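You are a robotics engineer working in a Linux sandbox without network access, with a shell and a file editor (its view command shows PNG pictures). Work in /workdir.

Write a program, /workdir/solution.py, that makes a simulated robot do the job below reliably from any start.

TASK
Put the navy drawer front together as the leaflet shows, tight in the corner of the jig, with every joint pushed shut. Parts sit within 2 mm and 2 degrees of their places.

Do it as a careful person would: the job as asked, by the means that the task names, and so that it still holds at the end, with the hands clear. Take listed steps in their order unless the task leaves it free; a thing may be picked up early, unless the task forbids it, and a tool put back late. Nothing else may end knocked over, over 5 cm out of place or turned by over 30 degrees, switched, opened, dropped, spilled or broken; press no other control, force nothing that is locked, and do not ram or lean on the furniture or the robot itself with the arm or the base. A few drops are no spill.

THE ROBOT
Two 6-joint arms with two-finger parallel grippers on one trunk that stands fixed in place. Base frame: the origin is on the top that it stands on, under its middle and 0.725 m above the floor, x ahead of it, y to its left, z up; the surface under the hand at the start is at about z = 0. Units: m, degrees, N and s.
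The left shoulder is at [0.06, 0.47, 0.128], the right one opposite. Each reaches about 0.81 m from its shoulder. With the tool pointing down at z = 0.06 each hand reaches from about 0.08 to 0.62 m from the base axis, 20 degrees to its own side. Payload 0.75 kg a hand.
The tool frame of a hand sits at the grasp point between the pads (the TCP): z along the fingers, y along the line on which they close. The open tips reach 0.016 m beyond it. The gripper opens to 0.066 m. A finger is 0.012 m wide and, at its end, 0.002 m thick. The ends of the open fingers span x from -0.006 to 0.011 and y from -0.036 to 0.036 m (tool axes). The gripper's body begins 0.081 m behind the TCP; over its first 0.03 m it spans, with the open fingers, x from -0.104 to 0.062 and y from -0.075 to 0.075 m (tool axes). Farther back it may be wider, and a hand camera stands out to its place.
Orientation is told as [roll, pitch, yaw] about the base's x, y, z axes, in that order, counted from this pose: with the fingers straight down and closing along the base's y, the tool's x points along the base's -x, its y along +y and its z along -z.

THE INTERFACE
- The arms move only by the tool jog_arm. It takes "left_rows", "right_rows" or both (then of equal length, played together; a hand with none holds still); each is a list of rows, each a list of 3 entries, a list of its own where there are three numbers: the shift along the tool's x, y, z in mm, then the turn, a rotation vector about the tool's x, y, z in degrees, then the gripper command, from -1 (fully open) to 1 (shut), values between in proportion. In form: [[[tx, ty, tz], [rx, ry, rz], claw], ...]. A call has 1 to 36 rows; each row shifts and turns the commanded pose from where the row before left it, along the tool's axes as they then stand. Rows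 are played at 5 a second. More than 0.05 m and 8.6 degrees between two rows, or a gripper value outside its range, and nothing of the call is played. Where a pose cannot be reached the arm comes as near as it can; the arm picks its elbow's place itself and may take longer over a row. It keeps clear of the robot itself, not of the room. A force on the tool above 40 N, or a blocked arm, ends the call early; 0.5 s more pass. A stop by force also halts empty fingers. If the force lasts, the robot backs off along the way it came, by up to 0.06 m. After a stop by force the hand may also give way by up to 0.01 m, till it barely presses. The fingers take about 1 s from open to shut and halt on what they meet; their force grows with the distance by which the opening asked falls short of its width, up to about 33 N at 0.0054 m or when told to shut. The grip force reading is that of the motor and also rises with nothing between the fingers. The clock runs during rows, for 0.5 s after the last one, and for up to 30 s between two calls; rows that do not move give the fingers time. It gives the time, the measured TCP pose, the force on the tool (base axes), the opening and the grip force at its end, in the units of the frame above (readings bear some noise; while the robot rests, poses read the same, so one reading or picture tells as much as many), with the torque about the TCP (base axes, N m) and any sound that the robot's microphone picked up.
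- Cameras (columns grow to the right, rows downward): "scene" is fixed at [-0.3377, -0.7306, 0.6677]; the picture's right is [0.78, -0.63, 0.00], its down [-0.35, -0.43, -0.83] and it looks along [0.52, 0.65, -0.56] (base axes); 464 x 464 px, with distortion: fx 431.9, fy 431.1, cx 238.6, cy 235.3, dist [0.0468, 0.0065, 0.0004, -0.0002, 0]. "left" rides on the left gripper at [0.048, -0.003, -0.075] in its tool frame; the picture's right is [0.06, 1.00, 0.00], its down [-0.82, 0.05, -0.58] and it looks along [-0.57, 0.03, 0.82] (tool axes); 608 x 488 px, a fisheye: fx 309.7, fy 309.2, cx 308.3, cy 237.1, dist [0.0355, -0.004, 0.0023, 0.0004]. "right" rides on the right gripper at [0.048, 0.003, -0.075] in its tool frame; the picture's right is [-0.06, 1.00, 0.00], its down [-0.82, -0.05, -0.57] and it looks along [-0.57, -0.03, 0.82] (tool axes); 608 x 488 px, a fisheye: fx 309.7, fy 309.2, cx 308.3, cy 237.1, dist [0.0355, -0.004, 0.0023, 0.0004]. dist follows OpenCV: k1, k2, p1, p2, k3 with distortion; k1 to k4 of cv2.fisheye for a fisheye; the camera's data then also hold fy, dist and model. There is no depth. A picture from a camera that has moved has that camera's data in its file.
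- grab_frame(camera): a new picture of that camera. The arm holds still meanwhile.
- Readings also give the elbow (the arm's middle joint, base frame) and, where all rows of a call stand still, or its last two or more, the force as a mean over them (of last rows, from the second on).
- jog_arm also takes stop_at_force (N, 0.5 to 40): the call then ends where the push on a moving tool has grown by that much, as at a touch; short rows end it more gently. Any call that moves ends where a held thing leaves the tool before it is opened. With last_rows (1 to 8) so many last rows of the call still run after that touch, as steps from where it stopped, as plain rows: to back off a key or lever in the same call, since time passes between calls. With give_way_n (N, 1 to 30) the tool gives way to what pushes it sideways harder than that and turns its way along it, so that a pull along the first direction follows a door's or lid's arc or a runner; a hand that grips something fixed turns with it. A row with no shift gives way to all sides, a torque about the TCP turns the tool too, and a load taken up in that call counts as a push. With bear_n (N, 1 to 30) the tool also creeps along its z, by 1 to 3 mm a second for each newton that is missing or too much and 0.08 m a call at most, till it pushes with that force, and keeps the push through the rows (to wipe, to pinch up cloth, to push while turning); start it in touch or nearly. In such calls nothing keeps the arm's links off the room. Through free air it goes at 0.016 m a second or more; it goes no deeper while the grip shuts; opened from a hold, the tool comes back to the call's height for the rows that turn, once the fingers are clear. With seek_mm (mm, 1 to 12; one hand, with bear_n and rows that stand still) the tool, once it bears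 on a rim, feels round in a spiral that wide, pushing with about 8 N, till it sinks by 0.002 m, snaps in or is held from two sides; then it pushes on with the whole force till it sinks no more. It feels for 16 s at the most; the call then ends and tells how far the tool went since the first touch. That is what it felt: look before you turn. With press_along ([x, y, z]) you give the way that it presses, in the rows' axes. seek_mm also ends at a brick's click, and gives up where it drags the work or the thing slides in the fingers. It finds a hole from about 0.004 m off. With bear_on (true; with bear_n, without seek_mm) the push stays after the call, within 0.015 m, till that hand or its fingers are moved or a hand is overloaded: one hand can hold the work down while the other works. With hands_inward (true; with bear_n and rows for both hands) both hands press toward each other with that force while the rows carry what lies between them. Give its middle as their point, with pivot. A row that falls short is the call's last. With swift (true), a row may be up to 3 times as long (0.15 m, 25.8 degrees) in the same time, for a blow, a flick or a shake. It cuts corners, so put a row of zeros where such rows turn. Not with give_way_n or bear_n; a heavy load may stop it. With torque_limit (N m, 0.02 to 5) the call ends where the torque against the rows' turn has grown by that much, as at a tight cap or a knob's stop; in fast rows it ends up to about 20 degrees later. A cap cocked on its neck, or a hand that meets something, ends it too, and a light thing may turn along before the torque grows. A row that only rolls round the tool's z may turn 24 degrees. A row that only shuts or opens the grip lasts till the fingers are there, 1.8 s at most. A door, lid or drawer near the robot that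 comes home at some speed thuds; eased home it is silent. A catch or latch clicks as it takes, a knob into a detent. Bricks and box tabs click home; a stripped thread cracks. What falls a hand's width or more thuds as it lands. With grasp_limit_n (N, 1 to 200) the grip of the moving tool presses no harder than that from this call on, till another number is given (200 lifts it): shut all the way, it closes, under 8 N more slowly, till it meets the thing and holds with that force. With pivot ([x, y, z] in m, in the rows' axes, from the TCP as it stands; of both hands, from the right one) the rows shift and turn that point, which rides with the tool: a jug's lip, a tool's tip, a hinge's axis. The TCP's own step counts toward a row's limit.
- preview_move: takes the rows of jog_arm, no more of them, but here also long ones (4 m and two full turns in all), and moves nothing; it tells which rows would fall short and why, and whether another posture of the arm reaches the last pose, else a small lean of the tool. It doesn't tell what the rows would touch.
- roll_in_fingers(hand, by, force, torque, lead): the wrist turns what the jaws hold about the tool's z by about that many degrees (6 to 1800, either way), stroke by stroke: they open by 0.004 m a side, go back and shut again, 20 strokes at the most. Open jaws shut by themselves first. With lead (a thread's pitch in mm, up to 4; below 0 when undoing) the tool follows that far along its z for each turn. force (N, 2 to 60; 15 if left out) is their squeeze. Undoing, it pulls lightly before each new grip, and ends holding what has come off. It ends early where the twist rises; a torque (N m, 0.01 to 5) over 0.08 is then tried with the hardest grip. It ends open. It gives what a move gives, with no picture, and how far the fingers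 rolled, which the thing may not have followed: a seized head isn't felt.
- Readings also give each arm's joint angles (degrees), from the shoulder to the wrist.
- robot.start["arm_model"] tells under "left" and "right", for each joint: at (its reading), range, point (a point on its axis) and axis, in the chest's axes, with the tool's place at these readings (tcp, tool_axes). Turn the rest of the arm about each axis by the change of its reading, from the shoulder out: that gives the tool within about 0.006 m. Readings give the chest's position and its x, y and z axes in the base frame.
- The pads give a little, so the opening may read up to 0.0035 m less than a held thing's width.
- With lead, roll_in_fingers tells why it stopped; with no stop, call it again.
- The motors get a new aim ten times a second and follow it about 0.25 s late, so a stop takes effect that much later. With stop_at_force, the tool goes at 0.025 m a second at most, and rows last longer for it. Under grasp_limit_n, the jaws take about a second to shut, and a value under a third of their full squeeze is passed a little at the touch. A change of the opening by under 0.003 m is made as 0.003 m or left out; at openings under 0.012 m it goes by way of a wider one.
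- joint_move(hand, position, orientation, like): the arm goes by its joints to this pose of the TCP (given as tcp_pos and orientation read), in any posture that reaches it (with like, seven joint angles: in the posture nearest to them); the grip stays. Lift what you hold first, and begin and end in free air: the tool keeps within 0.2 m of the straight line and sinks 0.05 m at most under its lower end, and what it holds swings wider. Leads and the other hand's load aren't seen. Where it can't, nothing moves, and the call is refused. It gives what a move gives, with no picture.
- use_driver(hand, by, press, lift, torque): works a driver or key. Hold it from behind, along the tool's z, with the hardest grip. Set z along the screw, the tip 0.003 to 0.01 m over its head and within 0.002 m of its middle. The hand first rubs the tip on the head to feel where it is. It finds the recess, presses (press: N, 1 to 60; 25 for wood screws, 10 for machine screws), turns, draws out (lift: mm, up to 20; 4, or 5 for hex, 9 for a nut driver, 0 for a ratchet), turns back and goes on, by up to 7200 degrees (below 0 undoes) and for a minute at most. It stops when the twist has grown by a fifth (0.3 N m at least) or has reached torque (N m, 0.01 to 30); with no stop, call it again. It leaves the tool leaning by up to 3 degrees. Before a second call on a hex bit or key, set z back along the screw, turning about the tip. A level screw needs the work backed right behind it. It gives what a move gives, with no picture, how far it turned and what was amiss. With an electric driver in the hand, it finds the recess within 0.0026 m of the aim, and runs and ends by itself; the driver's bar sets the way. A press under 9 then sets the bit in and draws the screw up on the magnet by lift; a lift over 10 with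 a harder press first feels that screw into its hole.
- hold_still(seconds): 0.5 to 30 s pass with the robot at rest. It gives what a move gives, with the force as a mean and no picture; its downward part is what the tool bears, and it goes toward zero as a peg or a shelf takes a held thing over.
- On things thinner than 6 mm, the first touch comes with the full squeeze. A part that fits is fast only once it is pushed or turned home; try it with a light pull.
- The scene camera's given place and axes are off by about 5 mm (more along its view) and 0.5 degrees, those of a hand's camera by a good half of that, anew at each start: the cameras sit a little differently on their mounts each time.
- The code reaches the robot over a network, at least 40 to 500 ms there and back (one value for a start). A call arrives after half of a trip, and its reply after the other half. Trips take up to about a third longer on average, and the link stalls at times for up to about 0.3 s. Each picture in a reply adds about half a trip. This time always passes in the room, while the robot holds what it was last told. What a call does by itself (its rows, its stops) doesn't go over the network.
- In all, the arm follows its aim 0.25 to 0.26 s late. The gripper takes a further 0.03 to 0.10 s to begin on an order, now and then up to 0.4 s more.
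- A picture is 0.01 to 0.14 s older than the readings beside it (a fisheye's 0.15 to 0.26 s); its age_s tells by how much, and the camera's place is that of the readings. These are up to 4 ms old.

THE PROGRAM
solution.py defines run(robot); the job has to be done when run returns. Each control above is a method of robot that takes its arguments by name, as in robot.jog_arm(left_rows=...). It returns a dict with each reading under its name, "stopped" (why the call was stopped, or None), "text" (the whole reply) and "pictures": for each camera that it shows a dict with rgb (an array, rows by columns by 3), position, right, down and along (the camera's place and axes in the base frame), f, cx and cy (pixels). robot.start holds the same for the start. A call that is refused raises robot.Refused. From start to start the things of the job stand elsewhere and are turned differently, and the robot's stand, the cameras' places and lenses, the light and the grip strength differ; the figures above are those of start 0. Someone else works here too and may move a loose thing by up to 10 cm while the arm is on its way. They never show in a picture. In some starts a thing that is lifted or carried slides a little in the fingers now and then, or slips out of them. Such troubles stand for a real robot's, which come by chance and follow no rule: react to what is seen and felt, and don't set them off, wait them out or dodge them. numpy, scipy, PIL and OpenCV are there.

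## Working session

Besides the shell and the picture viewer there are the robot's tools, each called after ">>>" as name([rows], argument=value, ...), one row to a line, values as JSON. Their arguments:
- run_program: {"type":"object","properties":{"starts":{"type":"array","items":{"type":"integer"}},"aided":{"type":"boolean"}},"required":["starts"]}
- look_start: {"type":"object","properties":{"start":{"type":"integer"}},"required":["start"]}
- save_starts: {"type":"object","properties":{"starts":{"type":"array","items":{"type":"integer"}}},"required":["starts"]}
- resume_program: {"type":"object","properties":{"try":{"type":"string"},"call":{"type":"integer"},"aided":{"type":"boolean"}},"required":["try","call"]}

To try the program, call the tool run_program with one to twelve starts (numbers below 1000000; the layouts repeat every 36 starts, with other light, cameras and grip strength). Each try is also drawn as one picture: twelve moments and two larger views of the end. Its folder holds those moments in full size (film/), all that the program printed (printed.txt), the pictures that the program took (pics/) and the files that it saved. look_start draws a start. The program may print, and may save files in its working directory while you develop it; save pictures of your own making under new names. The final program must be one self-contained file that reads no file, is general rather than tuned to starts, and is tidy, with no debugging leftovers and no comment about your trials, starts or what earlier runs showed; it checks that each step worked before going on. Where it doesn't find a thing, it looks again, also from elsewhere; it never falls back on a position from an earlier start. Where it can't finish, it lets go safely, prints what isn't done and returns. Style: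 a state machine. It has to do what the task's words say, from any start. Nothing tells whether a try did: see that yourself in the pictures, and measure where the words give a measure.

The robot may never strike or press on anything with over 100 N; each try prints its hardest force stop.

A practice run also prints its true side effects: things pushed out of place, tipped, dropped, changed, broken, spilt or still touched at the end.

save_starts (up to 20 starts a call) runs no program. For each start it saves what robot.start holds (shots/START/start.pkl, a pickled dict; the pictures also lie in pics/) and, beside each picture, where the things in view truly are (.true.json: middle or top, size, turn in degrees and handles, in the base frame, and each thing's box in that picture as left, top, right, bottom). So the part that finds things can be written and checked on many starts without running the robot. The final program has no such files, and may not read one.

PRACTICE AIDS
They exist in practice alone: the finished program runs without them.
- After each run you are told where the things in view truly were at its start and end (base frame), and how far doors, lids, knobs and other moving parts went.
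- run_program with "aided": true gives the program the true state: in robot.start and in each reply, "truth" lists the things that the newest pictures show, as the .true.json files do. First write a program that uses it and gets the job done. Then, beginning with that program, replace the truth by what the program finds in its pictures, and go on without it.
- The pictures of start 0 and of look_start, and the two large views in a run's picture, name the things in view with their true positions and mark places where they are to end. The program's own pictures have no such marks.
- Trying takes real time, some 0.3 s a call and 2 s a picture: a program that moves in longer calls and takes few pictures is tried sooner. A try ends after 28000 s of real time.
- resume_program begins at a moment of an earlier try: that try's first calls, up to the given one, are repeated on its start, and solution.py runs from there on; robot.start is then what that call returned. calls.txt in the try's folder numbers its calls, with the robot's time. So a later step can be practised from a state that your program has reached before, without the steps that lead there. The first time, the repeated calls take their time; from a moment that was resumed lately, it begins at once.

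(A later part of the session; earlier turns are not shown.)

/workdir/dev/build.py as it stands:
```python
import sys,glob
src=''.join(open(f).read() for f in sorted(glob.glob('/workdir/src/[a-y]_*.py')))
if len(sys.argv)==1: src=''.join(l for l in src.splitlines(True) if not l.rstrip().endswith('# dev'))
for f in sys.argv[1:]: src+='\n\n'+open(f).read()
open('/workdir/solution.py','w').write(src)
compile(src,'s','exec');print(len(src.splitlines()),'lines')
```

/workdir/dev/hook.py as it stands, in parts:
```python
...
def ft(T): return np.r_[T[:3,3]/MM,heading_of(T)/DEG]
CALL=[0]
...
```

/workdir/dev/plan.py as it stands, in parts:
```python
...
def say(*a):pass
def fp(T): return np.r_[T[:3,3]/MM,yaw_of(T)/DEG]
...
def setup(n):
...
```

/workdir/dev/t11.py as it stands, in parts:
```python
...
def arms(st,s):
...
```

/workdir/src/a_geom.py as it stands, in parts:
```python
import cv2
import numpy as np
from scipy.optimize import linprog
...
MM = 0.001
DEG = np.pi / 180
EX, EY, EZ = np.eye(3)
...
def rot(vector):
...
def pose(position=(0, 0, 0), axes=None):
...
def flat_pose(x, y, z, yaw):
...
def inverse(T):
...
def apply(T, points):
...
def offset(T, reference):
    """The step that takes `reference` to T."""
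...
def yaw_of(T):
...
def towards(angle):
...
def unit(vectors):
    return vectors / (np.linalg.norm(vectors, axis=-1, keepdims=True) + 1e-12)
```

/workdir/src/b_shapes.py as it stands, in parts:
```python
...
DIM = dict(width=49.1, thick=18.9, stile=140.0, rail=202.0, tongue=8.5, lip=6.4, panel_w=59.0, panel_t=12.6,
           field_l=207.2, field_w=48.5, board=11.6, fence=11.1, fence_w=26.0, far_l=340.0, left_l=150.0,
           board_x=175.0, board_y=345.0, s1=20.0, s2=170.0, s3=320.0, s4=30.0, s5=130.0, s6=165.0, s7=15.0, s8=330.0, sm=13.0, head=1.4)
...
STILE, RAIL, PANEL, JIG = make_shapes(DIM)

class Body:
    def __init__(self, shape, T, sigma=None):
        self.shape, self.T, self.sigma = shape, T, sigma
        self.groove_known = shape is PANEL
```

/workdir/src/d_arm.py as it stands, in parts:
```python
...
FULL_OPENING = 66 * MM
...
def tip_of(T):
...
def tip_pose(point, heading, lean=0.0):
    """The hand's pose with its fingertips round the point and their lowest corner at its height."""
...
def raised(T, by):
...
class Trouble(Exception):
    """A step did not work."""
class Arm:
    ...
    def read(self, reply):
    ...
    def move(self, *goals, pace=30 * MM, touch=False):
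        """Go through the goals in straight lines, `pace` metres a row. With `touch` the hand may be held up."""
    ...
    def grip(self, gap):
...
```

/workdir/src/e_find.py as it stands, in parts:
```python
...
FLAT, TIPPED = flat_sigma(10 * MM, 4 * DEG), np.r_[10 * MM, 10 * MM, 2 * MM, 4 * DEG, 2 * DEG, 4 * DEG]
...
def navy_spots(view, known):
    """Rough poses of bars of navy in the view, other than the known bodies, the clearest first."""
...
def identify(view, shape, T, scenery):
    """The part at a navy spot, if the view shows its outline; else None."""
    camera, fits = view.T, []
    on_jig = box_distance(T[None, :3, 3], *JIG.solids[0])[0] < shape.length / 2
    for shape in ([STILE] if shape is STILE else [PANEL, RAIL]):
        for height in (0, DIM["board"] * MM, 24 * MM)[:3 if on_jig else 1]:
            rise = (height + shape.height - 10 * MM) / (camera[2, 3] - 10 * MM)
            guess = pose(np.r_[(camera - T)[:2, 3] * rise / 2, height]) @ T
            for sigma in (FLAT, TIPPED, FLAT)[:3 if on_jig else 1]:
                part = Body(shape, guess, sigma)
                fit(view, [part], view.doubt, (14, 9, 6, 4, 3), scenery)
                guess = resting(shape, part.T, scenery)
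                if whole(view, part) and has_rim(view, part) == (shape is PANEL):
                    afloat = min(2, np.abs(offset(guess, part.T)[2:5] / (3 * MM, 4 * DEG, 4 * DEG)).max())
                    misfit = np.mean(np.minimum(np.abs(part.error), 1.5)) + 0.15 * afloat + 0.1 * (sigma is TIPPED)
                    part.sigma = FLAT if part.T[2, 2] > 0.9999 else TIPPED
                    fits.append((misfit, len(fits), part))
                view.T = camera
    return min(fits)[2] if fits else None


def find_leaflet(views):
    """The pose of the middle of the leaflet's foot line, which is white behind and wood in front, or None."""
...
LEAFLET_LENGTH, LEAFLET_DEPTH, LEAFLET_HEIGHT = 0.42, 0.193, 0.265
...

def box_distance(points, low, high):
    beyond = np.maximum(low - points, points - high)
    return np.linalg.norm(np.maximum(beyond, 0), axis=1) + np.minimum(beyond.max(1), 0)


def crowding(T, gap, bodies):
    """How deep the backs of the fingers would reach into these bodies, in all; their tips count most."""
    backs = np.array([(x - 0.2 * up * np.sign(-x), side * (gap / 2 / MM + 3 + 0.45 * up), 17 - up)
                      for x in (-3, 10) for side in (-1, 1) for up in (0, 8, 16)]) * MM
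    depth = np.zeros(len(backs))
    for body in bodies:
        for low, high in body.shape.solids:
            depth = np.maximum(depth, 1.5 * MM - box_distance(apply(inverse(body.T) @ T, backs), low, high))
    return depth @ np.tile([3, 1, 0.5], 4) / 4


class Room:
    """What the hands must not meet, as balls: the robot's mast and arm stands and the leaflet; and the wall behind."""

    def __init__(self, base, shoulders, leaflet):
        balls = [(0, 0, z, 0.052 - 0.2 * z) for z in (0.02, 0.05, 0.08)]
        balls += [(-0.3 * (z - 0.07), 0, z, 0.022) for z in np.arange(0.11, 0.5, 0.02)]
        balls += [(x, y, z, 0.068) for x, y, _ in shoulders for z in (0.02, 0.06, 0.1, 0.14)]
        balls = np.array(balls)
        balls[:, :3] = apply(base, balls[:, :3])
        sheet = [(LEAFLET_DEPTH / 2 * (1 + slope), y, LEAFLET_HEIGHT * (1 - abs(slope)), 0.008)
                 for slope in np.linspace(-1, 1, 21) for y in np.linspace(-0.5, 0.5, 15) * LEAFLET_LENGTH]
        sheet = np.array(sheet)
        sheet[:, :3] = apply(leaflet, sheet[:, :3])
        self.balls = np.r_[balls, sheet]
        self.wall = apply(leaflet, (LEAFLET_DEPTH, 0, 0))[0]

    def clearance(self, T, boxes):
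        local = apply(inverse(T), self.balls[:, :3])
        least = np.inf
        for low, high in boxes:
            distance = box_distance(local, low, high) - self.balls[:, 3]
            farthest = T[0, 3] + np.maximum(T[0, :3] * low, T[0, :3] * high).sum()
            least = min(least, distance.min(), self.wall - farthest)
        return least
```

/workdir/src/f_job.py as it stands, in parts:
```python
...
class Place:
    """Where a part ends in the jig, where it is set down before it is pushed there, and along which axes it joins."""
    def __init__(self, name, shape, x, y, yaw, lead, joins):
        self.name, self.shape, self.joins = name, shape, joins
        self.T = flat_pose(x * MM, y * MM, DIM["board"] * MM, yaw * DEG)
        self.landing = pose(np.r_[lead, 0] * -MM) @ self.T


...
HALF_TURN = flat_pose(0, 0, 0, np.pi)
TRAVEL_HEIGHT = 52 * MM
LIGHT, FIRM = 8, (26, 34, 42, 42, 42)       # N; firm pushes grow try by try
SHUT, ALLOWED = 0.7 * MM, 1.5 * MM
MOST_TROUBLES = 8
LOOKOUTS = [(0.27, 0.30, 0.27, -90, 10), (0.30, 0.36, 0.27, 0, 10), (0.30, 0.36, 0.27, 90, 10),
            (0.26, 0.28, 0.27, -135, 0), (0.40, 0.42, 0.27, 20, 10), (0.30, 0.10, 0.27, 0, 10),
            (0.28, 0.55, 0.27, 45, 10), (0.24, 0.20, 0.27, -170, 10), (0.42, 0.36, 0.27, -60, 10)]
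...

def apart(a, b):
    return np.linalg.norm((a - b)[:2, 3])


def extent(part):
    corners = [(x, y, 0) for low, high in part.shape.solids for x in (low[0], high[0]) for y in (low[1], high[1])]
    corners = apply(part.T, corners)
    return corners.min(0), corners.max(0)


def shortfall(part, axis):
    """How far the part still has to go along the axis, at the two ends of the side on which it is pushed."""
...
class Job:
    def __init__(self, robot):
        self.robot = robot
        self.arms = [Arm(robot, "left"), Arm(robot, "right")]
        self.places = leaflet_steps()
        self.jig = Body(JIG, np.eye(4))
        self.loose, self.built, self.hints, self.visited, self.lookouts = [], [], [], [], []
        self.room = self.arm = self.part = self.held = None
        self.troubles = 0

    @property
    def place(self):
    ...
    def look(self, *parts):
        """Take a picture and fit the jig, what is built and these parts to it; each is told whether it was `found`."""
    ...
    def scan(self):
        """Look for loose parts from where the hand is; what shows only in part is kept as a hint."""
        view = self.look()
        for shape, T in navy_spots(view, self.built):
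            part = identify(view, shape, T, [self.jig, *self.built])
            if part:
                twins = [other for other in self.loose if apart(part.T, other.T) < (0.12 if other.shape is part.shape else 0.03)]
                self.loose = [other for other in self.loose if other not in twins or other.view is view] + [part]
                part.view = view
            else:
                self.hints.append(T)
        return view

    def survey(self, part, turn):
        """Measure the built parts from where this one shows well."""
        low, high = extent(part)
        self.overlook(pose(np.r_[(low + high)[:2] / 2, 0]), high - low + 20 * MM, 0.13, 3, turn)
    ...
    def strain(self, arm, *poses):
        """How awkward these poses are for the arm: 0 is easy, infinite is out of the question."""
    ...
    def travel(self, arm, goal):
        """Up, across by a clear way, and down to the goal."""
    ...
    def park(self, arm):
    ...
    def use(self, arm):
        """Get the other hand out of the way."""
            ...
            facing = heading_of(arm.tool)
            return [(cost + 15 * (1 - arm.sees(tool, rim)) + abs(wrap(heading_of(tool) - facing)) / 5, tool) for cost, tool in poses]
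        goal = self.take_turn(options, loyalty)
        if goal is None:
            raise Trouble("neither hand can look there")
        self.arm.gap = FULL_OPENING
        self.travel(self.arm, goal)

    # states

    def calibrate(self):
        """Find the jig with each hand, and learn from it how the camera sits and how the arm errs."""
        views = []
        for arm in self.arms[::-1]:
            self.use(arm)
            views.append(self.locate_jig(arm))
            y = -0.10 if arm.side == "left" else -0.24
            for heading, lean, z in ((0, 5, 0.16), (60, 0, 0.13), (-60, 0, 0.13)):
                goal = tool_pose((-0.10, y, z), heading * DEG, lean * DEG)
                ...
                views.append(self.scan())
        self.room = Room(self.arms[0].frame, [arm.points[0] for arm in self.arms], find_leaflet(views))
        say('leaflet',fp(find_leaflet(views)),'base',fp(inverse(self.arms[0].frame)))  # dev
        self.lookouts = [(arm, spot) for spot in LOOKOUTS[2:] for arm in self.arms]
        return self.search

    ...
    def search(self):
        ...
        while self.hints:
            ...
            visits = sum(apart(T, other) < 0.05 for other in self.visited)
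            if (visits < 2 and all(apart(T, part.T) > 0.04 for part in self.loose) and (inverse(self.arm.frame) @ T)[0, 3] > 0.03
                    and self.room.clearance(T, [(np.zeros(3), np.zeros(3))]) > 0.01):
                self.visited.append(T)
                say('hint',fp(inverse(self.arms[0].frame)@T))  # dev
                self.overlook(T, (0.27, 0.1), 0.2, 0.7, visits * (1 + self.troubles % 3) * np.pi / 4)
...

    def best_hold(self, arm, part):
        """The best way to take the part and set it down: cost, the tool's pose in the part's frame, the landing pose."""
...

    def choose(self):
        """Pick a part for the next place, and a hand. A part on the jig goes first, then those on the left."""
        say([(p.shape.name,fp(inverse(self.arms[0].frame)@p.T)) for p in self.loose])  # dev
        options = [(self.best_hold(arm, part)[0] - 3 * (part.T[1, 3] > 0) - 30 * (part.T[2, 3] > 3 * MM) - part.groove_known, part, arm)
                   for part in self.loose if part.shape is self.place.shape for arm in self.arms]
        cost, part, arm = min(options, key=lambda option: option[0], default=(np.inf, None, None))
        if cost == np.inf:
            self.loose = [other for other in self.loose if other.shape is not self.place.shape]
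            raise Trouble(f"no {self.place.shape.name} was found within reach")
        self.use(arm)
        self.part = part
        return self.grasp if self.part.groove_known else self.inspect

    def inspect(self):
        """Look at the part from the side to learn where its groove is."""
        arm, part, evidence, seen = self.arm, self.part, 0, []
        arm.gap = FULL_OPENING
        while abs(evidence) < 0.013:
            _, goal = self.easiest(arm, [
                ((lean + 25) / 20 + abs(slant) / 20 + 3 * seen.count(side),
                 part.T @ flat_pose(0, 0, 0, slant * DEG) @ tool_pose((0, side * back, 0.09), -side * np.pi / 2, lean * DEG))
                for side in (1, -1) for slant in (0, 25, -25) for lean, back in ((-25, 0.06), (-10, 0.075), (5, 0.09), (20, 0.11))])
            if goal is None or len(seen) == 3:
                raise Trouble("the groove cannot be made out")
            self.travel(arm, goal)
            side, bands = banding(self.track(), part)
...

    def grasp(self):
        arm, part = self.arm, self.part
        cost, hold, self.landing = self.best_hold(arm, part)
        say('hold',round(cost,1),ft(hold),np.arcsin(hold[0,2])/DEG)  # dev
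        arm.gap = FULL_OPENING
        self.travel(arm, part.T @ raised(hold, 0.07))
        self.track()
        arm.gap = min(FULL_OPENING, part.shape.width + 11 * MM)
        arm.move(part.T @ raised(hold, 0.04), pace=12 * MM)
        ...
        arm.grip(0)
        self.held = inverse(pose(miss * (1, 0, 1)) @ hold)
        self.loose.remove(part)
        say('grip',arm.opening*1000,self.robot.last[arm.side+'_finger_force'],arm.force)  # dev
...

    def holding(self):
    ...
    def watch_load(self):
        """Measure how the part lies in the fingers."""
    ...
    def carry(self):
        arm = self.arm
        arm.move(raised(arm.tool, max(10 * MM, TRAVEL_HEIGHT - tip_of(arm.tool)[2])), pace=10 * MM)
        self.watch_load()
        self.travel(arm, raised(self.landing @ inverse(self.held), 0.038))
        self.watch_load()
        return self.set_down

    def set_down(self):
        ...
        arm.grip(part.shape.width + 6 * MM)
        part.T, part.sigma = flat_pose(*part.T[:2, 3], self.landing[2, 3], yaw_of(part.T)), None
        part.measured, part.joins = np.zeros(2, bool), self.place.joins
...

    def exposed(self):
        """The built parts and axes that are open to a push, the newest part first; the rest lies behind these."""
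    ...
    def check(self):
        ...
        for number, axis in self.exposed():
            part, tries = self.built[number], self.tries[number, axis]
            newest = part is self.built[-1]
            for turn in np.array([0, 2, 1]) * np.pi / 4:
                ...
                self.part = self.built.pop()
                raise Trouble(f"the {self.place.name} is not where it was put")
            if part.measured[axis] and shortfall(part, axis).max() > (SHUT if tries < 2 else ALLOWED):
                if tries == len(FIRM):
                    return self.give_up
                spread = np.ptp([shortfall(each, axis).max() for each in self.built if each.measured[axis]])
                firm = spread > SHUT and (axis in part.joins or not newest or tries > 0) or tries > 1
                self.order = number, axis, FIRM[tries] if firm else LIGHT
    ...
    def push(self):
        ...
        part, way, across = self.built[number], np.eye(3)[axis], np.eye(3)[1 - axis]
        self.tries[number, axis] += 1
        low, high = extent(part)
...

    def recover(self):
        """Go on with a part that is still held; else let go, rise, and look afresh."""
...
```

```bash
cd /workdir && cp -r src src_bak13 && python3 - <<'E'
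import re
def sub(fn,old,new,cnt=1):
    s=open(fn).read();assert s.count(old)==cnt,(fn,old[:60],s.count(old));open(fn,'w').write(s.replace(old,new))
B,F,J='src/b_shapes.py','src/e_find.py','src/f_job.py'
sub(B,'''class Body:
    def __init__(self, shape, T, sigma=None):
        self.shape, self.T, self.sigma = shape, T, sigma
        self.groove_known = shape is PANEL
''','''class Body:
    """A shape at a pose T. `sigma` is how far a fit may move it, along and about its own axes; None holds it fixed."""

    def __init__(self, shape, T, sigma=None):
        self.shape, self.T, self.sigma = shape, T, sigma
        self.groove_known = shape is PANEL
        self.rows = self.error = self.good = self.spread = None     # edge points and doubt, from the last fit
        self.seen, self.support = 0, 0.0
        self.found = self.missed = False
        self.target = None                                          # its place, once it lies in the jig
        self.measured = np.zeros(2, bool)                           # in x and y, since the last push
        self.pushes = np.zeros(2, int)

    def distance(self, points):
        local = apply(inverse(self.T), points)
        return np.min([box_distance(local, low, high) for low, high in self.shape.solids], axis=0)
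''')
sub(F,'''def box_distance(points, low, high):
    beyond = np.maximum(low - points, points - high)
    return np.linalg.norm(np.maximum(beyond, 0), axis=1) + np.minimum(beyond.max(1), 0)


''','')
sub('src/a_geom.py','''+ 1e-12)

''','''+ 1e-12)


def apart(a, b):
    return np.linalg.norm((a - b)[:2, 3])


def box_distance(points, low, high):
    beyond = np.maximum(low - points, points - high)
    return np.linalg.norm(np.maximum(beyond, 0), axis=1) + np.minimum(beyond.max(1), 0)
''')
sub(J,'''def apart(a, b):
    return np.linalg.norm((a - b)[:2, 3])


''','')
sub(F,'''    depth = np.zeros(len(backs))
    for body in bodies:
        for low, high in body.shape.solids:
            depth = np.maximum(depth, 1.5 * MM - box_distance(apply(inverse(body.T) @ T, backs), low, high))
    return depth @ np.tile([3, 1, 0.5], 4) / 4
''','''    depth = 1.5 * MM - np.min([body.distance(apply(T, backs)) for body in bodies], axis=0)
    return np.maximum(depth, 0) @ np.tile([3, 1, 0.5], 4) / 4
''')
sub(F,'''    on_jig = box_distance(T[None, :3, 3], *JIG.solids[0])[0] < shape.length / 2
''','''    tries = 3 if any(body.distance(T[None, :3, 3])[0] < shape.length / 2 for body in scenery) else 1
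''')
sub(F,'[:3 if on_jig else 1]','[:tries]',2)
sub(F,'''    """The part at a navy spot, if the view shows its outline; else None."""''','''    """The part at a navy spot, if the view shows its outline; else None. It may lie on the scenery, flat or tipped."""''')
sub(F,'''    def __init__(self, base, shoulders, leaflet):
        balls =''','''    def __init__(self, arms, leaflet):
        shoulders = np.array([arm.points[0] for arm in arms])
        found = np.array([apply(arm.frame, arm.points[0]) for arm in arms])
        across = found[0] - found[1]
        turn = rot(np.arctan2(-across[0], across[1]) * EZ)
        self.base, self.leaflet = pose((found - shoulders @ turn.T).mean(0) * (1, 1, 0), turn), leaflet
        balls =''')
sub(F,'apply(base, balls[:, :3])','apply(self.base, balls[:, :3])')
sub(F,'''    def clearance(self, T, boxes):''','''    def is_open(self, T):
        """Whether a spot lies on the open bench: ahead of the robot, and not in or behind the leaflet."""
        x, y = (inverse(self.leaflet) @ T)[:2, 3]
        hidden = x > -0.01 and abs(y) < LEAFLET_LENGTH / 2 + 0.3 * x
        return not hidden and (inverse(self.base) @ T)[0, 3] > 0.03 and self.clearance(T, [np.zeros((2, 3))]) > 0.01

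    def clearance(self, T, boxes):''')

sub(J,'''        self.name, self.shape, self.joins = name, shape, joins
        self.T = flat_pose(x * MM, y * MM, DIM["board"] * MM, yaw * DEG)
        self.landing = pose(np.r_[lead, 0] * -MM) @ self.T
''','''        self.name, self.shape, self.joins, self.lead = name, shape, joins, np.array(lead) * MM
        yaws = (yaw, yaw + 180) if shape is PANEL else (yaw,)
        self.poses = [flat_pose(x * MM, y * MM, DIM["board"] * MM, yaw * DEG) for yaw in yaws]
        self.landings = [pose(np.r_[-self.lead, 0]) @ T for T in self.poses]

    def pose_for(self, part):
        return max(self.poses, key=lambda T: T[:3, 0] @ part.T[:3, 0])

    def awaits(self, part):
        """Whether the part lies between the landing and the place, so that pushing will do."""
        off = offset(part.T, self.pose_for(part))
        off[:2] += self.lead / 2
        return part.shape is self.shape and (np.abs(off) < np.r_[self.lead / 2 + 6 * MM, 3 * MM, 3 * DEG, 3 * DEG, 6 * DEG]).all()
''')
sub(J,'MOST_TROUBLES = 8\n','RELAY_COST = 8\nMOST_TROUBLES, MOST_STATES = 20, 600\n')
sub(J,'''        self.room = self.arm = self.part = self.held = None
        self.troubles = 0
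''','''        self.room = self.arm = self.part = self.order = None
        self.held = self.landing = None     # the part's pose in the hand, and where it is to be set down
        self.direct = True                  # whether that is at its place, or only at a handier spot
        self.troubles = self.setbacks = 0   # in all, and since the last grasp
''')
sub(J,'''        view = self.look()
        for shape, T in navy_spots(view, self.built):
            part = identify(view, shape, T, [self.jig, *self.built])
            if part:
                twins = [other for other in self.loose if apart(part.T, other.T) < (0.12 if other.shape is part.shape else 0.03)]
                self.loose = [other for other in self.loose if other not in twins or other.view is view] + [part]
                part.view = view
            else:
                self.hints.append(T)
        return view
''','''        view = self.look()
        parts, hints = self.spot(view, self.built)
        self.loose = parts + [old for old in self.loose if all(
            apart(old.T, new.T) > (0.12 if old.shape is new.shape else 0.03) for new in parts)]
        if any(part.distance(T[None, :3, 3])[0] < 0.1 for part in self.loose for T in hints):
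            self.loose += self.spot(view, self.built + self.loose)[0]
        self.hints += hints
        return view

    def spot(self, view, known):
        """The parts that the view shows beside or on the known ones, and the navy spots that stay unclear."""
        spots = [(identify(view, shape, T, [self.jig, *known]), T) for shape, T in navy_spots(view, known)]
        return [part for part, _ in spots if part], [T for part, T in spots if not part]
''')
sub(J,'''        self.room = Room(self.arms[0].frame, [arm.points[0] for arm in self.arms], find_leaflet(views))
        say('leaflet',fp(find_leaflet(views)),'base',fp(inverse(self.arms[0].frame)))  # dev
''','''        leaflet = find_leaflet(views)
        if leaflet is None and self.troubles < 2:
            raise Trouble("the leaflet was not found")
        self.room = Room(self.arms, BEHIND_FENCE if leaflet is None else leaflet)
        say('leaflet',fp(leaflet),'base',fp(inverse(self.room.base)))  # dev
''')
sub(J,'TRAVEL_HEIGHT = 52 * MM\n','BEHIND_FENCE = pose((2 * DIM["fence_w"] * MM, -DIM["far_l"] * MM / 2, 0))      # kept clear of, if no leaflet shows\nTRAVEL_HEIGHT = 52 * MM\n')
sub(J,'''            if (visits < 2 and all(apart(T, part.T) > 0.04 for part in self.loose) and (inverse(self.arm.frame) @ T)[0, 3] > 0.03
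                    and self.room.clearance(T, [(np.zeros(3), np.zeros(3))]) > 0.01):
''','''            if visits < 2 and self.room.is_open(T) and all(apart(T, part.T) > 0.04 for part in self.loose):
''')
sub(J,"fp(inverse(self.arms[0].frame)@T)","fp(inverse(self.room.base)@T)")
s=open(J).read()
a,b=s.index('    def best_hold('),s.index('    def inspect(')
s=s[:a]+'''    def choose(self):
        """Pick a part for the next place, and a hand. A part off the bench goes first, then those on the left.
        One that no hand can bring there in one go is first put somewhere handier."""
        say([(p.shape.name,fp(inverse(self.room.base)@p.T)) for p in self.loose])  # dev
        self.hints = []
        for part in self.loose:
            if part.groove_known and self.place.awaits(part):
                self.loose.remove(part)
                return self.enter(part)
        options = [(self.best_hold(arm, part, direct)[0] + RELAY_COST * (not direct) - 30 * (part.T[2, 3] > 3 * MM)
                    - 3 * (part.T[1, 3] > 0) - part.groove_known, part, arm, direct)
                   for part in self.loose if part.shape is self.place.shape for arm in self.arms for direct in (True, False)]
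        cost, part, arm, self.direct = min(options, key=lambda option: option[0], default=(np.inf, None, None, True))
        if cost == np.inf:
            self.loose = [other for other in self.loose if other.shape is not self.place.shape]
            raise Trouble(f"no {self.place.shape.name} was found within reach")
        self.use(arm)
        self.part = part
        return self.inspect if self.direct and not part.groove_known else self.grasp

'''+s[b:]
s=s.replace('''    # states
''','''    # planning a hold

    def access(self, arm, T):
        return self.strain(arm, T, raised(T, 0.055))

    def best_hold(self, arm, part, direct=True):
        """The best way to take the part, and if `direct` to land it: cost, the tool's pose in the part's frame, the landing."""
        around = [self.jig, *self.built, *[other for other in self.loose if other is not part]]
        options = [(abs(lean) / 10 + (lean > 0) + abs(shift) / 12, lean, shift)
                   for lean in (0, -10, 10, -20, 20, -30, 30) for shift in (0, 20, -20, 40, -40, 55, -55)]
        best = (np.inf, None, None)
        for cost, lean, shift in sorted(options):
            for heading in (0, np.pi) if cost < best[0] else ():
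                hold = tip_pose((shift * MM, 0, (1 if part.shape is PANEL else 3) * MM), heading, lean * DEG)
                taking = cost + self.access(arm, part.T @ hold) + crowding(part.T @ hold, gap_for(part), around) / MM
                for landing in (self.place.landings if direct else [part.T]) if taking < best[0] else ():
                    best = min(best, (taking + self.access(arm, landing @ hold), hold, landing), key=lambda option: option[0])
        return best

    def handy_spot(self):
        """A free spot on the bench for the held part, from which it is easy to take to its place."""
        shape, best = self.part.shape, (np.inf, None)
        spine = np.linspace(-0.5, 0.5, 9)[:, None] * shape.length * EX + 8 * MM * EZ
        spots = [self.room.base @ flat_pose(x, y, 0, yaw) for x in np.arange(0.14, 0.4, 0.04)
                 for y in np.arange(-0.45, 0.46, 0.05) for yaw in np.arange(8) * np.pi / 4]
        for spot in sorted(spots, key=lambda spot: apart(spot, self.place.poses[0])):
            free = min(body.distance(apply(spot, spine)).min() for body in [self.jig, *self.loose]) > shape.width / 2 + 25 * MM
            cost = self.access(self.arm, spot @ inverse(self.held)) if free and apart(spot, self.part.T) > 0.05 else np.inf
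            if cost < best[0]:
                onward = min(self.best_hold(arm, Body(shape, spot))[0] for arm in self.arms)
                best = min(best, (cost + min(onward, 2 * RELAY_COST), spot), key=lambda option: option[0])
            if best[0] < 3:
                break
        if best[1] is None:
            raise Trouble("there is no room to put the part down")
        say('handy',best[0],fp(inverse(self.room.base)@best[1]))  # dev
        return best[1]

    # states
''')
s=s.replace('''def extent(part):''','''def gap_for(part):
    return min(FULL_OPENING, part.shape.width + 11 * MM)


def extent(part):''')
open(J,'w').write(s)
sub(J,'''        """Look at the part from the side to learn where its groove is."""''','''        """Look at the part from the side to learn where its groove is; if that does not show, put it somewhere handier."""''')
sub(J,'''                raise Trouble("the groove cannot be made out")
''','''                self.direct = False
                return self.grasp
''')
sub(J,'''        cost, hold, self.landing = self.best_hold(arm, part)
        say('hold',round(cost,1),ft(hold),np.arcsin(hold[0,2])/DEG)  # dev
''','''        cost, hold, landing = self.best_hold(arm, part, self.direct)
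        if cost == np.inf:
            raise Trouble("the part is out of reach")
        say('hold',self.direct,round(cost,1),ft(hold),np.arcsin(hold[0,2])/DEG)  # dev
''')
sub(J,'arm.gap = min(FULL_OPENING, part.shape.width + 11 * MM)','arm.gap = gap_for(part)')
sub(J,'''        self.held = inverse(pose(miss * (1, 0, 1)) @ hold)
''','''        self.held, self.landing, self.setbacks = inverse(pose(miss * (1, 0, 1)) @ hold), landing if self.direct else None, 0
''')
sub(J,'''        arm = self.arm
        arm.move(raised(arm.tool, max(10 * MM, TRAVEL_HEIGHT - tip_of(arm.tool)[2])), pace=10 * MM)
        self.watch_load()
        self.travel(arm, raised(self.landing @ inverse(self.held), 0.038))
        self.watch_load()
        return self.set_down
''','''        """Bring the held part over its landing; if that is out of reach or not ready, over a handy spot."""
        arm = self.arm
        arm.move(raised(arm.tool, max(10 * MM, TRAVEL_HEIGHT - tip_of(arm.tool)[2])), pace=10 * MM)
        self.watch_load()
        if self.landing is None or self.access(arm, self.landing @ inverse(self.held)) == np.inf:
            self.landing, self.direct = self.handy_spot(), False
        self.travel(arm, raised(self.landing @ inverse(self.held), 0.038))
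        self.watch_load()
        if self.direct and len(self.built) == 1 and self.built[0].missed:
            self.landing = None
            self.look_afresh(self.built.pop().T)
            return self.carry
        return self.set_down
''')
s=open(J).read()
a,b=s.index('        part.T, part.sigma = flat_pose(*part.T[:2, 3], self.landing[2, 3]'),s.index('    def exposed(')
s=s[:a]+'''        part.T, part.sigma = flat_pose(*part.T[:2, 3], self.landing[2, 3], yaw_of(part.T)), FLAT
        self.held = None
        arm.move(raised(arm.tool, 0.04), pace=8 * MM)
        self.part = None
        if self.direct:
            return self.enter(part)
        self.loose.append(part)
        return self.search

    def enter(self, part):
        """Count the part as built, though it has yet to be pushed home."""
        part.target, part.sigma = self.place.pose_for(part), None
        self.built.append(part)
        for each in self.built:
            each.pushes[:] = 0
        part.measured[:] = False
        return self.check

'''+s[b:]
open(J,'w').write(s)
sub(J,'part, tries = self.built[number], self.tries[number, axis]\n            newest = part is self.built[-1]','part, place = self.built[number], self.places[number]\n            newest, tries = part is self.built[-1], part.pushes[axis]')
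sub(J,'''                raise Trouble(f"the {self.place.name} is not where it was put")
''','''                raise Trouble(f"the {place.name} is not where it was put")
            if done and not part.measured[axis]:
                raise Trouble(f"the {place.name} cannot be made out")
''')
sub(J,'''                if tries == len(FIRM):
                    return self.give_up
''','''                if tries == len(FIRM):
                    return self.give_up
''')
sub(J,'axis in part.joins','axis in place.joins')
sub(J,'self.tries[number, axis] += 1','part.pushes[axis] += 1')
s=open(J).read()
a=s.index('    def recover(')
s=s[:a]+'''    def look_afresh(self, *hints):
        self.hints, self.visited = list(hints), []
        self.lookouts = [(arm, spot) for spot in LOOKOUTS for arm in self.arms]

    def let_go(self):
        arm = self.arm
        self.part = self.held = None
        arm.grip(min(FULL_OPENING, max(arm.gap, arm.opening + 6 * MM)))
        arm.move(raised(arm.tool, max(0, TRAVEL_HEIGHT - tip_of(arm.tool)[2])), pace=10 * MM)

    def recover(self):
        """Go on with a part that is still held; else let go, rise, and look afresh."""
        arm, part = self.arm, self.part
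        if self.held is not None:
            arm.grip(0)
            if self.holding():
                self.setbacks += 1
                self.landing = self.landing if self.setbacks < 2 else None
                return self.carry
        if part is None:
            self.look_afresh()
        else:
            self.loose = [other for other in self.loose if other is not part]
            self.look_afresh(part.T if self.held is None else arm.tool @ self.held)
        self.let_go()
        if self.room is None:
            return self.calibrate
        return self.search if part is not None or not self.built else self.check

    def finish(self):
        self.park(self.arm)
        print("The drawer front is together in the corner of the jig.")

    def give_up(self):
        """Put down what is held, clear the hands away and tell what is left."""
        left = [f"the {place.name} is not pushed home" for place, part in zip(self.places, self.built)
                if max(shortfall(part, axis).max() for axis in (0, 1)) > ALLOWED]
        left += [f"the {place.name} is not in the jig" for place in self.places[len(self.built):]]
        print("Not done:", "; ".join(left) or "the last check of the joints")
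        with suppress(Trouble):
            if self.holding():
                self.landing = None
                self.carry()()
        with suppress(Trouble):
            if self.holding():
                self.arm.move(raised(self.arm.tool, -(self.arm.tool @ self.held)[2, 3]), pace=6 * MM, touch=True)
        with suppress(Trouble):
            self.let_go()
            self.park(self.arm)


def run(robot):
    job = Job(robot)
    state = job.calibrate
    for _ in range(MOST_STATES):
        say('==',CALL[0],state.__name__)  # dev
        try:
            state = state()
        except Trouble as trouble:
            say('TROUBLE',CALL[0],trouble)  # dev
            job.troubles += 1
            state = job.recover if job.troubles < MOST_TROUBLES else job.give_up
        if state is None:
            return
    job.give_up()
'''
s=s.replace("self.carry()()","self.carry()\n                self.set_down()")
open(J,'w').write(s)
sub('src/a_geom.py','import cv2\n','"""Puts the drawer front together in the corner of the jig, as a state machine led by the hand cameras."""\nfrom contextlib import suppress\n\nimport cv2\n')
E
sed -i 's/job.room=Room(B.*/job.room=Room(job.arms,L)/' dev/plan.py
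cat > dev/p1.py <<'E'
exec(open('dev/plan.py').read())
rng=np.random.default_rng(int(sys.argv[1]))
for n in range(int(sys.argv[1]),36,2):
    job=setup(n);s=f'{n:2d}';t0=time.time();L0=list(job.loose)
    for part in L0:
        T0=part.T;ks=[k for k in range(5) if job.places[k].shape is part.shape]
        k=ks[-1] if part.T[1,3]<0 else ks[0]
        job.built=[Body(p.shape,p.poses[0]) for p in job.places[:k]]
        s+=f' |{part.shape.name[0]}{k}'
        for trial in range(4):
            for _ in range(50):
                part.T=pose(towards(rng.uniform(0,7))*0.1*(trial>0))@T0@flat_pose(0,0,0,rng.uniform(-.5,.5)*(trial>0))
                sp=apply(part.T,np.linspace(-.5,.5,9)[:,None]*part.shape.length*EX+8*MM*EZ)
                sb=apply(inverse(job.room.base),sp)
                if trial==0 or min(b.distance(sp).min() for b in [job.jig]+[o for o in L0 if o is not part])>0.045 and job.room.clearance(part.T,part.shape.solids)>0.02 and np.hypot(sb[:,0]-.06,abs(sb[:,1])-.47).min()>0.125: break
            c=min(job.best_hold(a,part)[0] for a in job.arms)
            s+=f' {c:.0f}'
            if c>8:
                c2,arm=min(((job.best_hold(a,part,False)[0],a) for a in job.arms),key=lambda o:o[0]);s+=f'(p{c2:.0f}'
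                if c2<np.inf:
                    job.arm,job.part,job.held=arm,part,inverse(job.best_hold(arm,part,False)[1]);job.loose=[o for o in L0 if o is not part]
                    t1=time.time();spot=job.handy_spot();job.held=None;job.loose=list(L0)
                    s+=f'>{min(job.best_hold(a,Body(part.shape,spot))[0] for a in job.arms):.0f} {time.time()-t1:.0f}s'
                else: s+=str(fp(inverse(job.room.base)@part.T).round())
                s+=')'
        part.T=T0
    print(s,flush=True)
E
export OMP_NUM_THREADS=1; (timeout 560 python3 dev/p1.py 0 > /tmp/o0 2>&1 & timeout 560 python3 dev/p1.py 1 > /tmp/o1 2>&1; wait); cat /tmp/o0 /tmp/o1
```

```text
Traceback (most recent call last):
  File "/workdir/dev/p1.py", line 22, in <module>
    t1=time.time();spot=job.handy_spot();job.held=None;job.loose=list(L0)
                        ~~~~~~~~~~~~~~^^
  File "/workdir/src/f_job.py", line 300, in handy_spot
    raise Trouble("there is no room to put the part down")
Trouble: there is no room to put the part down
 1 |s4 0 0 0 0 |s0 0 0 0 0 |r1 0 0 0 0 |r3 1 10(p4>0 0s) 5 10(p10>0 0s) |p2 1 1 1 1
 3 |s4 0 0 0 0 |s0 0 0 0 0 |r1 0 0 0 0 |r3 1 1 1 3 |p2 1 1 2 1
 5 |s4 0 0 0 0 |s0 0 0 0 0 |r1 1 4 1 1 |r3 0 0 0 0 |p2 0 0 4 2
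 7 |s4 1 0 0 0 |s0 0 0 0 0 |r1 2 2 2 2 |r3 0 0 0 0 |p2 0 0 0 0
 9 |s4 0 0 0 0 |s0 0 0 0 0 |r1 2 2 2 1 |r3 0 6 0 6 |p2 0 0 0 0
11 |s4 0 0 0 2 |s0 0 0 0 0 |r1 2 1 2 1 |r3 0 0 6 0 |p2 0 1 1 5
13 |s4 0 0 0 4 |s0 0 0 0 5 |r1 0 0 0 0 |r3 0 0 0 0 |p2 0 0 0 0
15 |s4 0 0 0 0 |s0 0 0 0 1 |r1 2 2 2 5 |r3 3 0 0 0 |p2 0 0 0 0
17 |s4 6 0 0 8 |s0 0 3 0 0 |r1 2 2 1 2 |r3 0 0 0 0 |p2 0 0 0 0
19 |s4 0 0 0 0 |s0 2 1 0 0 |r1 1 1 1 1 |r3 0 0 3 1 |p2 0 0 0 0
21 |s4 0 0 0 0 |s0 0 0 0 0 |r1 0 0 0 0 |r3 1 2 6 1 |p2 1 1 1 1
23 |s4 0 6 0 0 |s0 0 0 0 0 |r1 0 0 0 0 |r3 1 1 1 3 |p2 1 1 1 1
25 |s4 0 0 0 0 |s0 0 3 0 2 |r1 2 2 2 2 |r3 0 0 8 0 |p2 0 0 0 0
27 |s4 0 0 0 0 |s0 0 0 0 0 |r1 1 1 1 1 |r3 0 0 0 0 |p2 0 1 7 7
29 |s4 0 0 0 0 |s0 3 0 0 0 |r1 0 0 0 3 |r3 0 inf(p6>0 1s) 0 0 |p2 0 0 0 0
31 |s4 6 0 0 4 |s0 0 0 0 1 |r1 1 5 3 0 |r3 1 1 1 2 |p2 2 5 2 2
33 |s4 2 0 1 0 |s0 0 0 0 0 |r1 2 2 2 2 |r3 5 0 0 0 |p2 1 0 6 8
35 |s4 0 0 0 0 |s4 inf(p0>0 1s) inf(p0>0 1s) inf(p0>0 1s) inf(p0>0 1s) |r1 0 0 0 0 |r3 0 3 3 1 |p2 0 1 3 0
```

```bash
cd /workdir && cat > dev/p3.py <<'E'
exec(open('dev/plan.py').read())
job=setup(0);print(fp(job.J),fp(inverse(job.room.base)@job.room.leaflet))
for part in job.loose:
    k=[k for k in range(5) if job.places[k].shape is part.shape][-1]
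    job.built=[Body(p.shape,p.poses[0]) for p in job.places[:k]]
    print(part.shape.name,fp(inverse(job.room.base)@part.T),[round(job.best_hold(a,part,d)[0],1) for a in job.arms for d in (True,False)],[round(crowding(part.T@tip_pose((0,0,.003),0),gap_for(part),[job.jig])/MM,1)])
E
OMP_NUM_THREADS=1 python3 dev/p3.py; grep -n 'def handy_spot' -A20 src/f_job.py
```

```text
[316.4 110.7   0.    0. ] [367.44 -54.43   0.     8.  ]
stile [ 281. -433.    0.  -18.] [inf, inf, np.float64(0.0), np.float64(0.0)] [np.float64(0.0)]
stile [151. 254.   0.   6.] [inf, np.float64(0.0), inf, inf] [np.float64(0.0)]
rail [370. 357.   0.   4.] [np.float64(0.0), np.float64(0.0), inf, inf] [np.float64(0.0)]
rail [ 208. -205.    0.    2.] [inf, inf, np.float64(9.6), np.float64(9.6)] [np.float64(9.6)]
panel [ 147. -282.    0.    0.] [inf, inf, np.float64(0.0), np.float64(0.0)] [np.float64(0.0)]
285:    def handy_spot(self):
286-        """A free spot on the bench for the held part, from which it is easy to take to its place."""
287-        shape, best = self.part.shape, (np.inf, None)
288-        spine = np.linspace(-0.5, 0.5, 9)[:, None] * shape.length * EX + 8 * MM * EZ
289-        spots = [self.room.base @ flat_pose(x, y, 0, yaw) for x in np.arange(0.14, 0.4, 0.04)
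290-                 for y in np.arange(-0.45, 0.46, 0.05) for yaw in np.arange(8) * np.pi / 4]
291-        for spot in sorted(spots, key=lambda spot: apart(spot, self.place.poses[0])):
292-            free = min(body.distance(apply(spot, spine)).min() for body in [self.jig, *self.loose]) > shape.width / 2 + 25 * MM
293-            cost = self.access(self.arm, spot @ inverse(self.held)) if free and apart(spot, self.part.T) > 0.05 else np.inf
294-            if cost < best[0]:
295-                onward = min(self.best_hold(arm, Body(shape, spot))[0] for arm in self.arms)
296-                best = min(best, (cost + min(onward, 2 * RELAY_COST), spot), key=lambda option: option[0])
297-            if best[0] < 3:
298-                break
299-        if best[1] is None:
300-            raise Trouble("there is no room to put the part down")
301-        say('handy',best[0],fp(inverse(self.room.base)@best[1]))  # dev
302-        return best[1]
303-
304-    # states
305-
```

```bash
cd /workdir && python3 - <<'E'
J='src/f_job.py';s=open(J).read()
s=s.replace('''for x in np.arange(0.14, 0.4, 0.04)
                 for y in np.arange(-0.45, 0.46, 0.05) for yaw''','''for x in np.arange(0.12, 0.5, 0.04)
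                 for y in np.arange(-0.52, 0.53, 0.04) for yaw''').replace("shape.width / 2 + 25 * MM","shape.width / 2 + 20 * MM")
open(J,'w').write(s)
E
export OMP_NUM_THREADS=1; timeout 560 python3 dev/p1.py 0 2>&1 | tail -22
```

```text
 0 |s4 0 0 0 0 |s0 0 0 11(p8>0 1s) 0 |r1 1 5 8(p7>3 2s) 1 |r3 10(p10>0 2s) 16(p19>0 2s) 6 11(p10>0 2s) |p2 0 0 2 0
 2 |s4 0 0 0 0 |s0 0 0 0 0 |r1 0 0 0 0 |r3 0 9(p7>0 0s) 0 0 |p2 0 0 0 0
 4 |s4 0 0 0 0 |s0 0 0 0 0 |r1 0 0 0 0 |r3 1 1 5 5 |p2 1 1 1 1
 6 |s4 0 0 0 0 |s0 0 0 0 0 |r1 1 1 1 1 |r3 0 0 0 0 |p2 0 0 0 0
 8 |s4 0 0 0 0 |s0 0 0 0 0 |r1 2 2 1 2 |r3 0 0 0 2 |p2 0 0 0 0
10 |s4 0 0 0 0 |s0 0 0 0 0 |r1 0 0 2 5 |r3 1 5 1 13(p13>0 0s) |p2 2 2 2 2
12 |s4 0 0 0 0 |s0 0 0 0 0 |r1 11(p0>0 1s) 10(p0>0 1s) inf(p1>0 1s) inf(p0>0 0s) |r3 0 0 1 0 |p2 0 0 0 0
14 |s4 0 0 0 0 |s0 0 3 3 0 |r1 1 1 1 2 |r3 0 0 1 1 |p2 0 0 0 0
16 |s4 0 0 0 0 |s0 0 0 0 0 |r1 0 0 0 0 |r3 0 1 2 5 |p2 0 0 0 0
18 |s4 0 0 0 0 |s0 0 0 0 0 |r1 inf(p3>0 1s) 6 inf(p1>0 0s) inf(p1>0 1s) |r3 0 0 0 0 |p2 0 0 0 0
20 |s4 0 0 0 0 |s0 1 2 0 0 |r1 0 0 0 0 |r3 0 0 0 0 |p2 0 0 0 0
22 |s4 0 1 0 0 |s0 0 0 0 0 |r1 3 2 2 3 |r3 0 11(p10>2 1s) 0 1 |p2 0 2 1 2
24 |s4 0 0 0 0 |s0 1 3 0 4 |r1 0 0 0 0 |r3 0 0 0 0 |p2 1 1 1 1
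26 |s4 0 0 0 0 |s0 0 0 0 0 |r1 1 0 0 5 |r3 1 1 12(p9>0 1s) 1 |p2 2 2 2 2
28 |s4 0 0 0 0 |s0 0 0 0 0 |r1 0 0 0 0 |r3 1 1 1 1 |p2 2 2 2 2
30 |s4 0 0 9(p10>0 1s) 0 |s0 0 0 0 0 |r1 1 1 1 1 |r3 0 0 0 13(p13>0 0s) |p2 0 0 0 0
32 |s4 0 0 0 0 |s0 0 1 0 0 |r1 1 0 0 0 |r3 2 13(p18>0 0s) 15(p21>0 0s) 2 |p2 2 2 2 2
34 |s4 0 0 0 0 |s0 0 0 0 0 |r1 0 0 0 0 |r3 1 6 1 1 |p2 2 2 2 2
```

```bash
cd /workdir && python3 - <<'E'
J='src/f_job.py';s=open(J).read()
old=s[s.index("        options = [(abs(lean) / 10 + (lean > 0) + abs(shift) / 12, lean, shift)"):s.index("                taking = cost + self.access")]
new='''        options = [(abs(lean) / 10 + (lean > 0) + abs(shift) / 12 + 5 * (height > 3), lean, shift, height)
                   for lean in (0, -10, 10, -20, 20, -30, 30) for shift in (0, 20, -20, 40, -40, 55, -55)
                   for height in ((1,) if part.shape is PANEL else (3, 13) if abs(shift) < 30 else (3,))]
        best = (np.inf, None, None)
        for cost, lean, shift, height in sorted(options):
            for heading in (0, np.pi) if cost < best[0] else ():
                hold = tip_pose((shift * MM, 0, height * MM), heading, lean * DEG)
'''
open(J,'w').write(s.replace(old,new))
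E
python3 dev/build.py dev/hook.py; python3 -m pyflakes solution.py 2>&1 | head
```

```text
1649 lines
python3.13: No module named pyflakes
```

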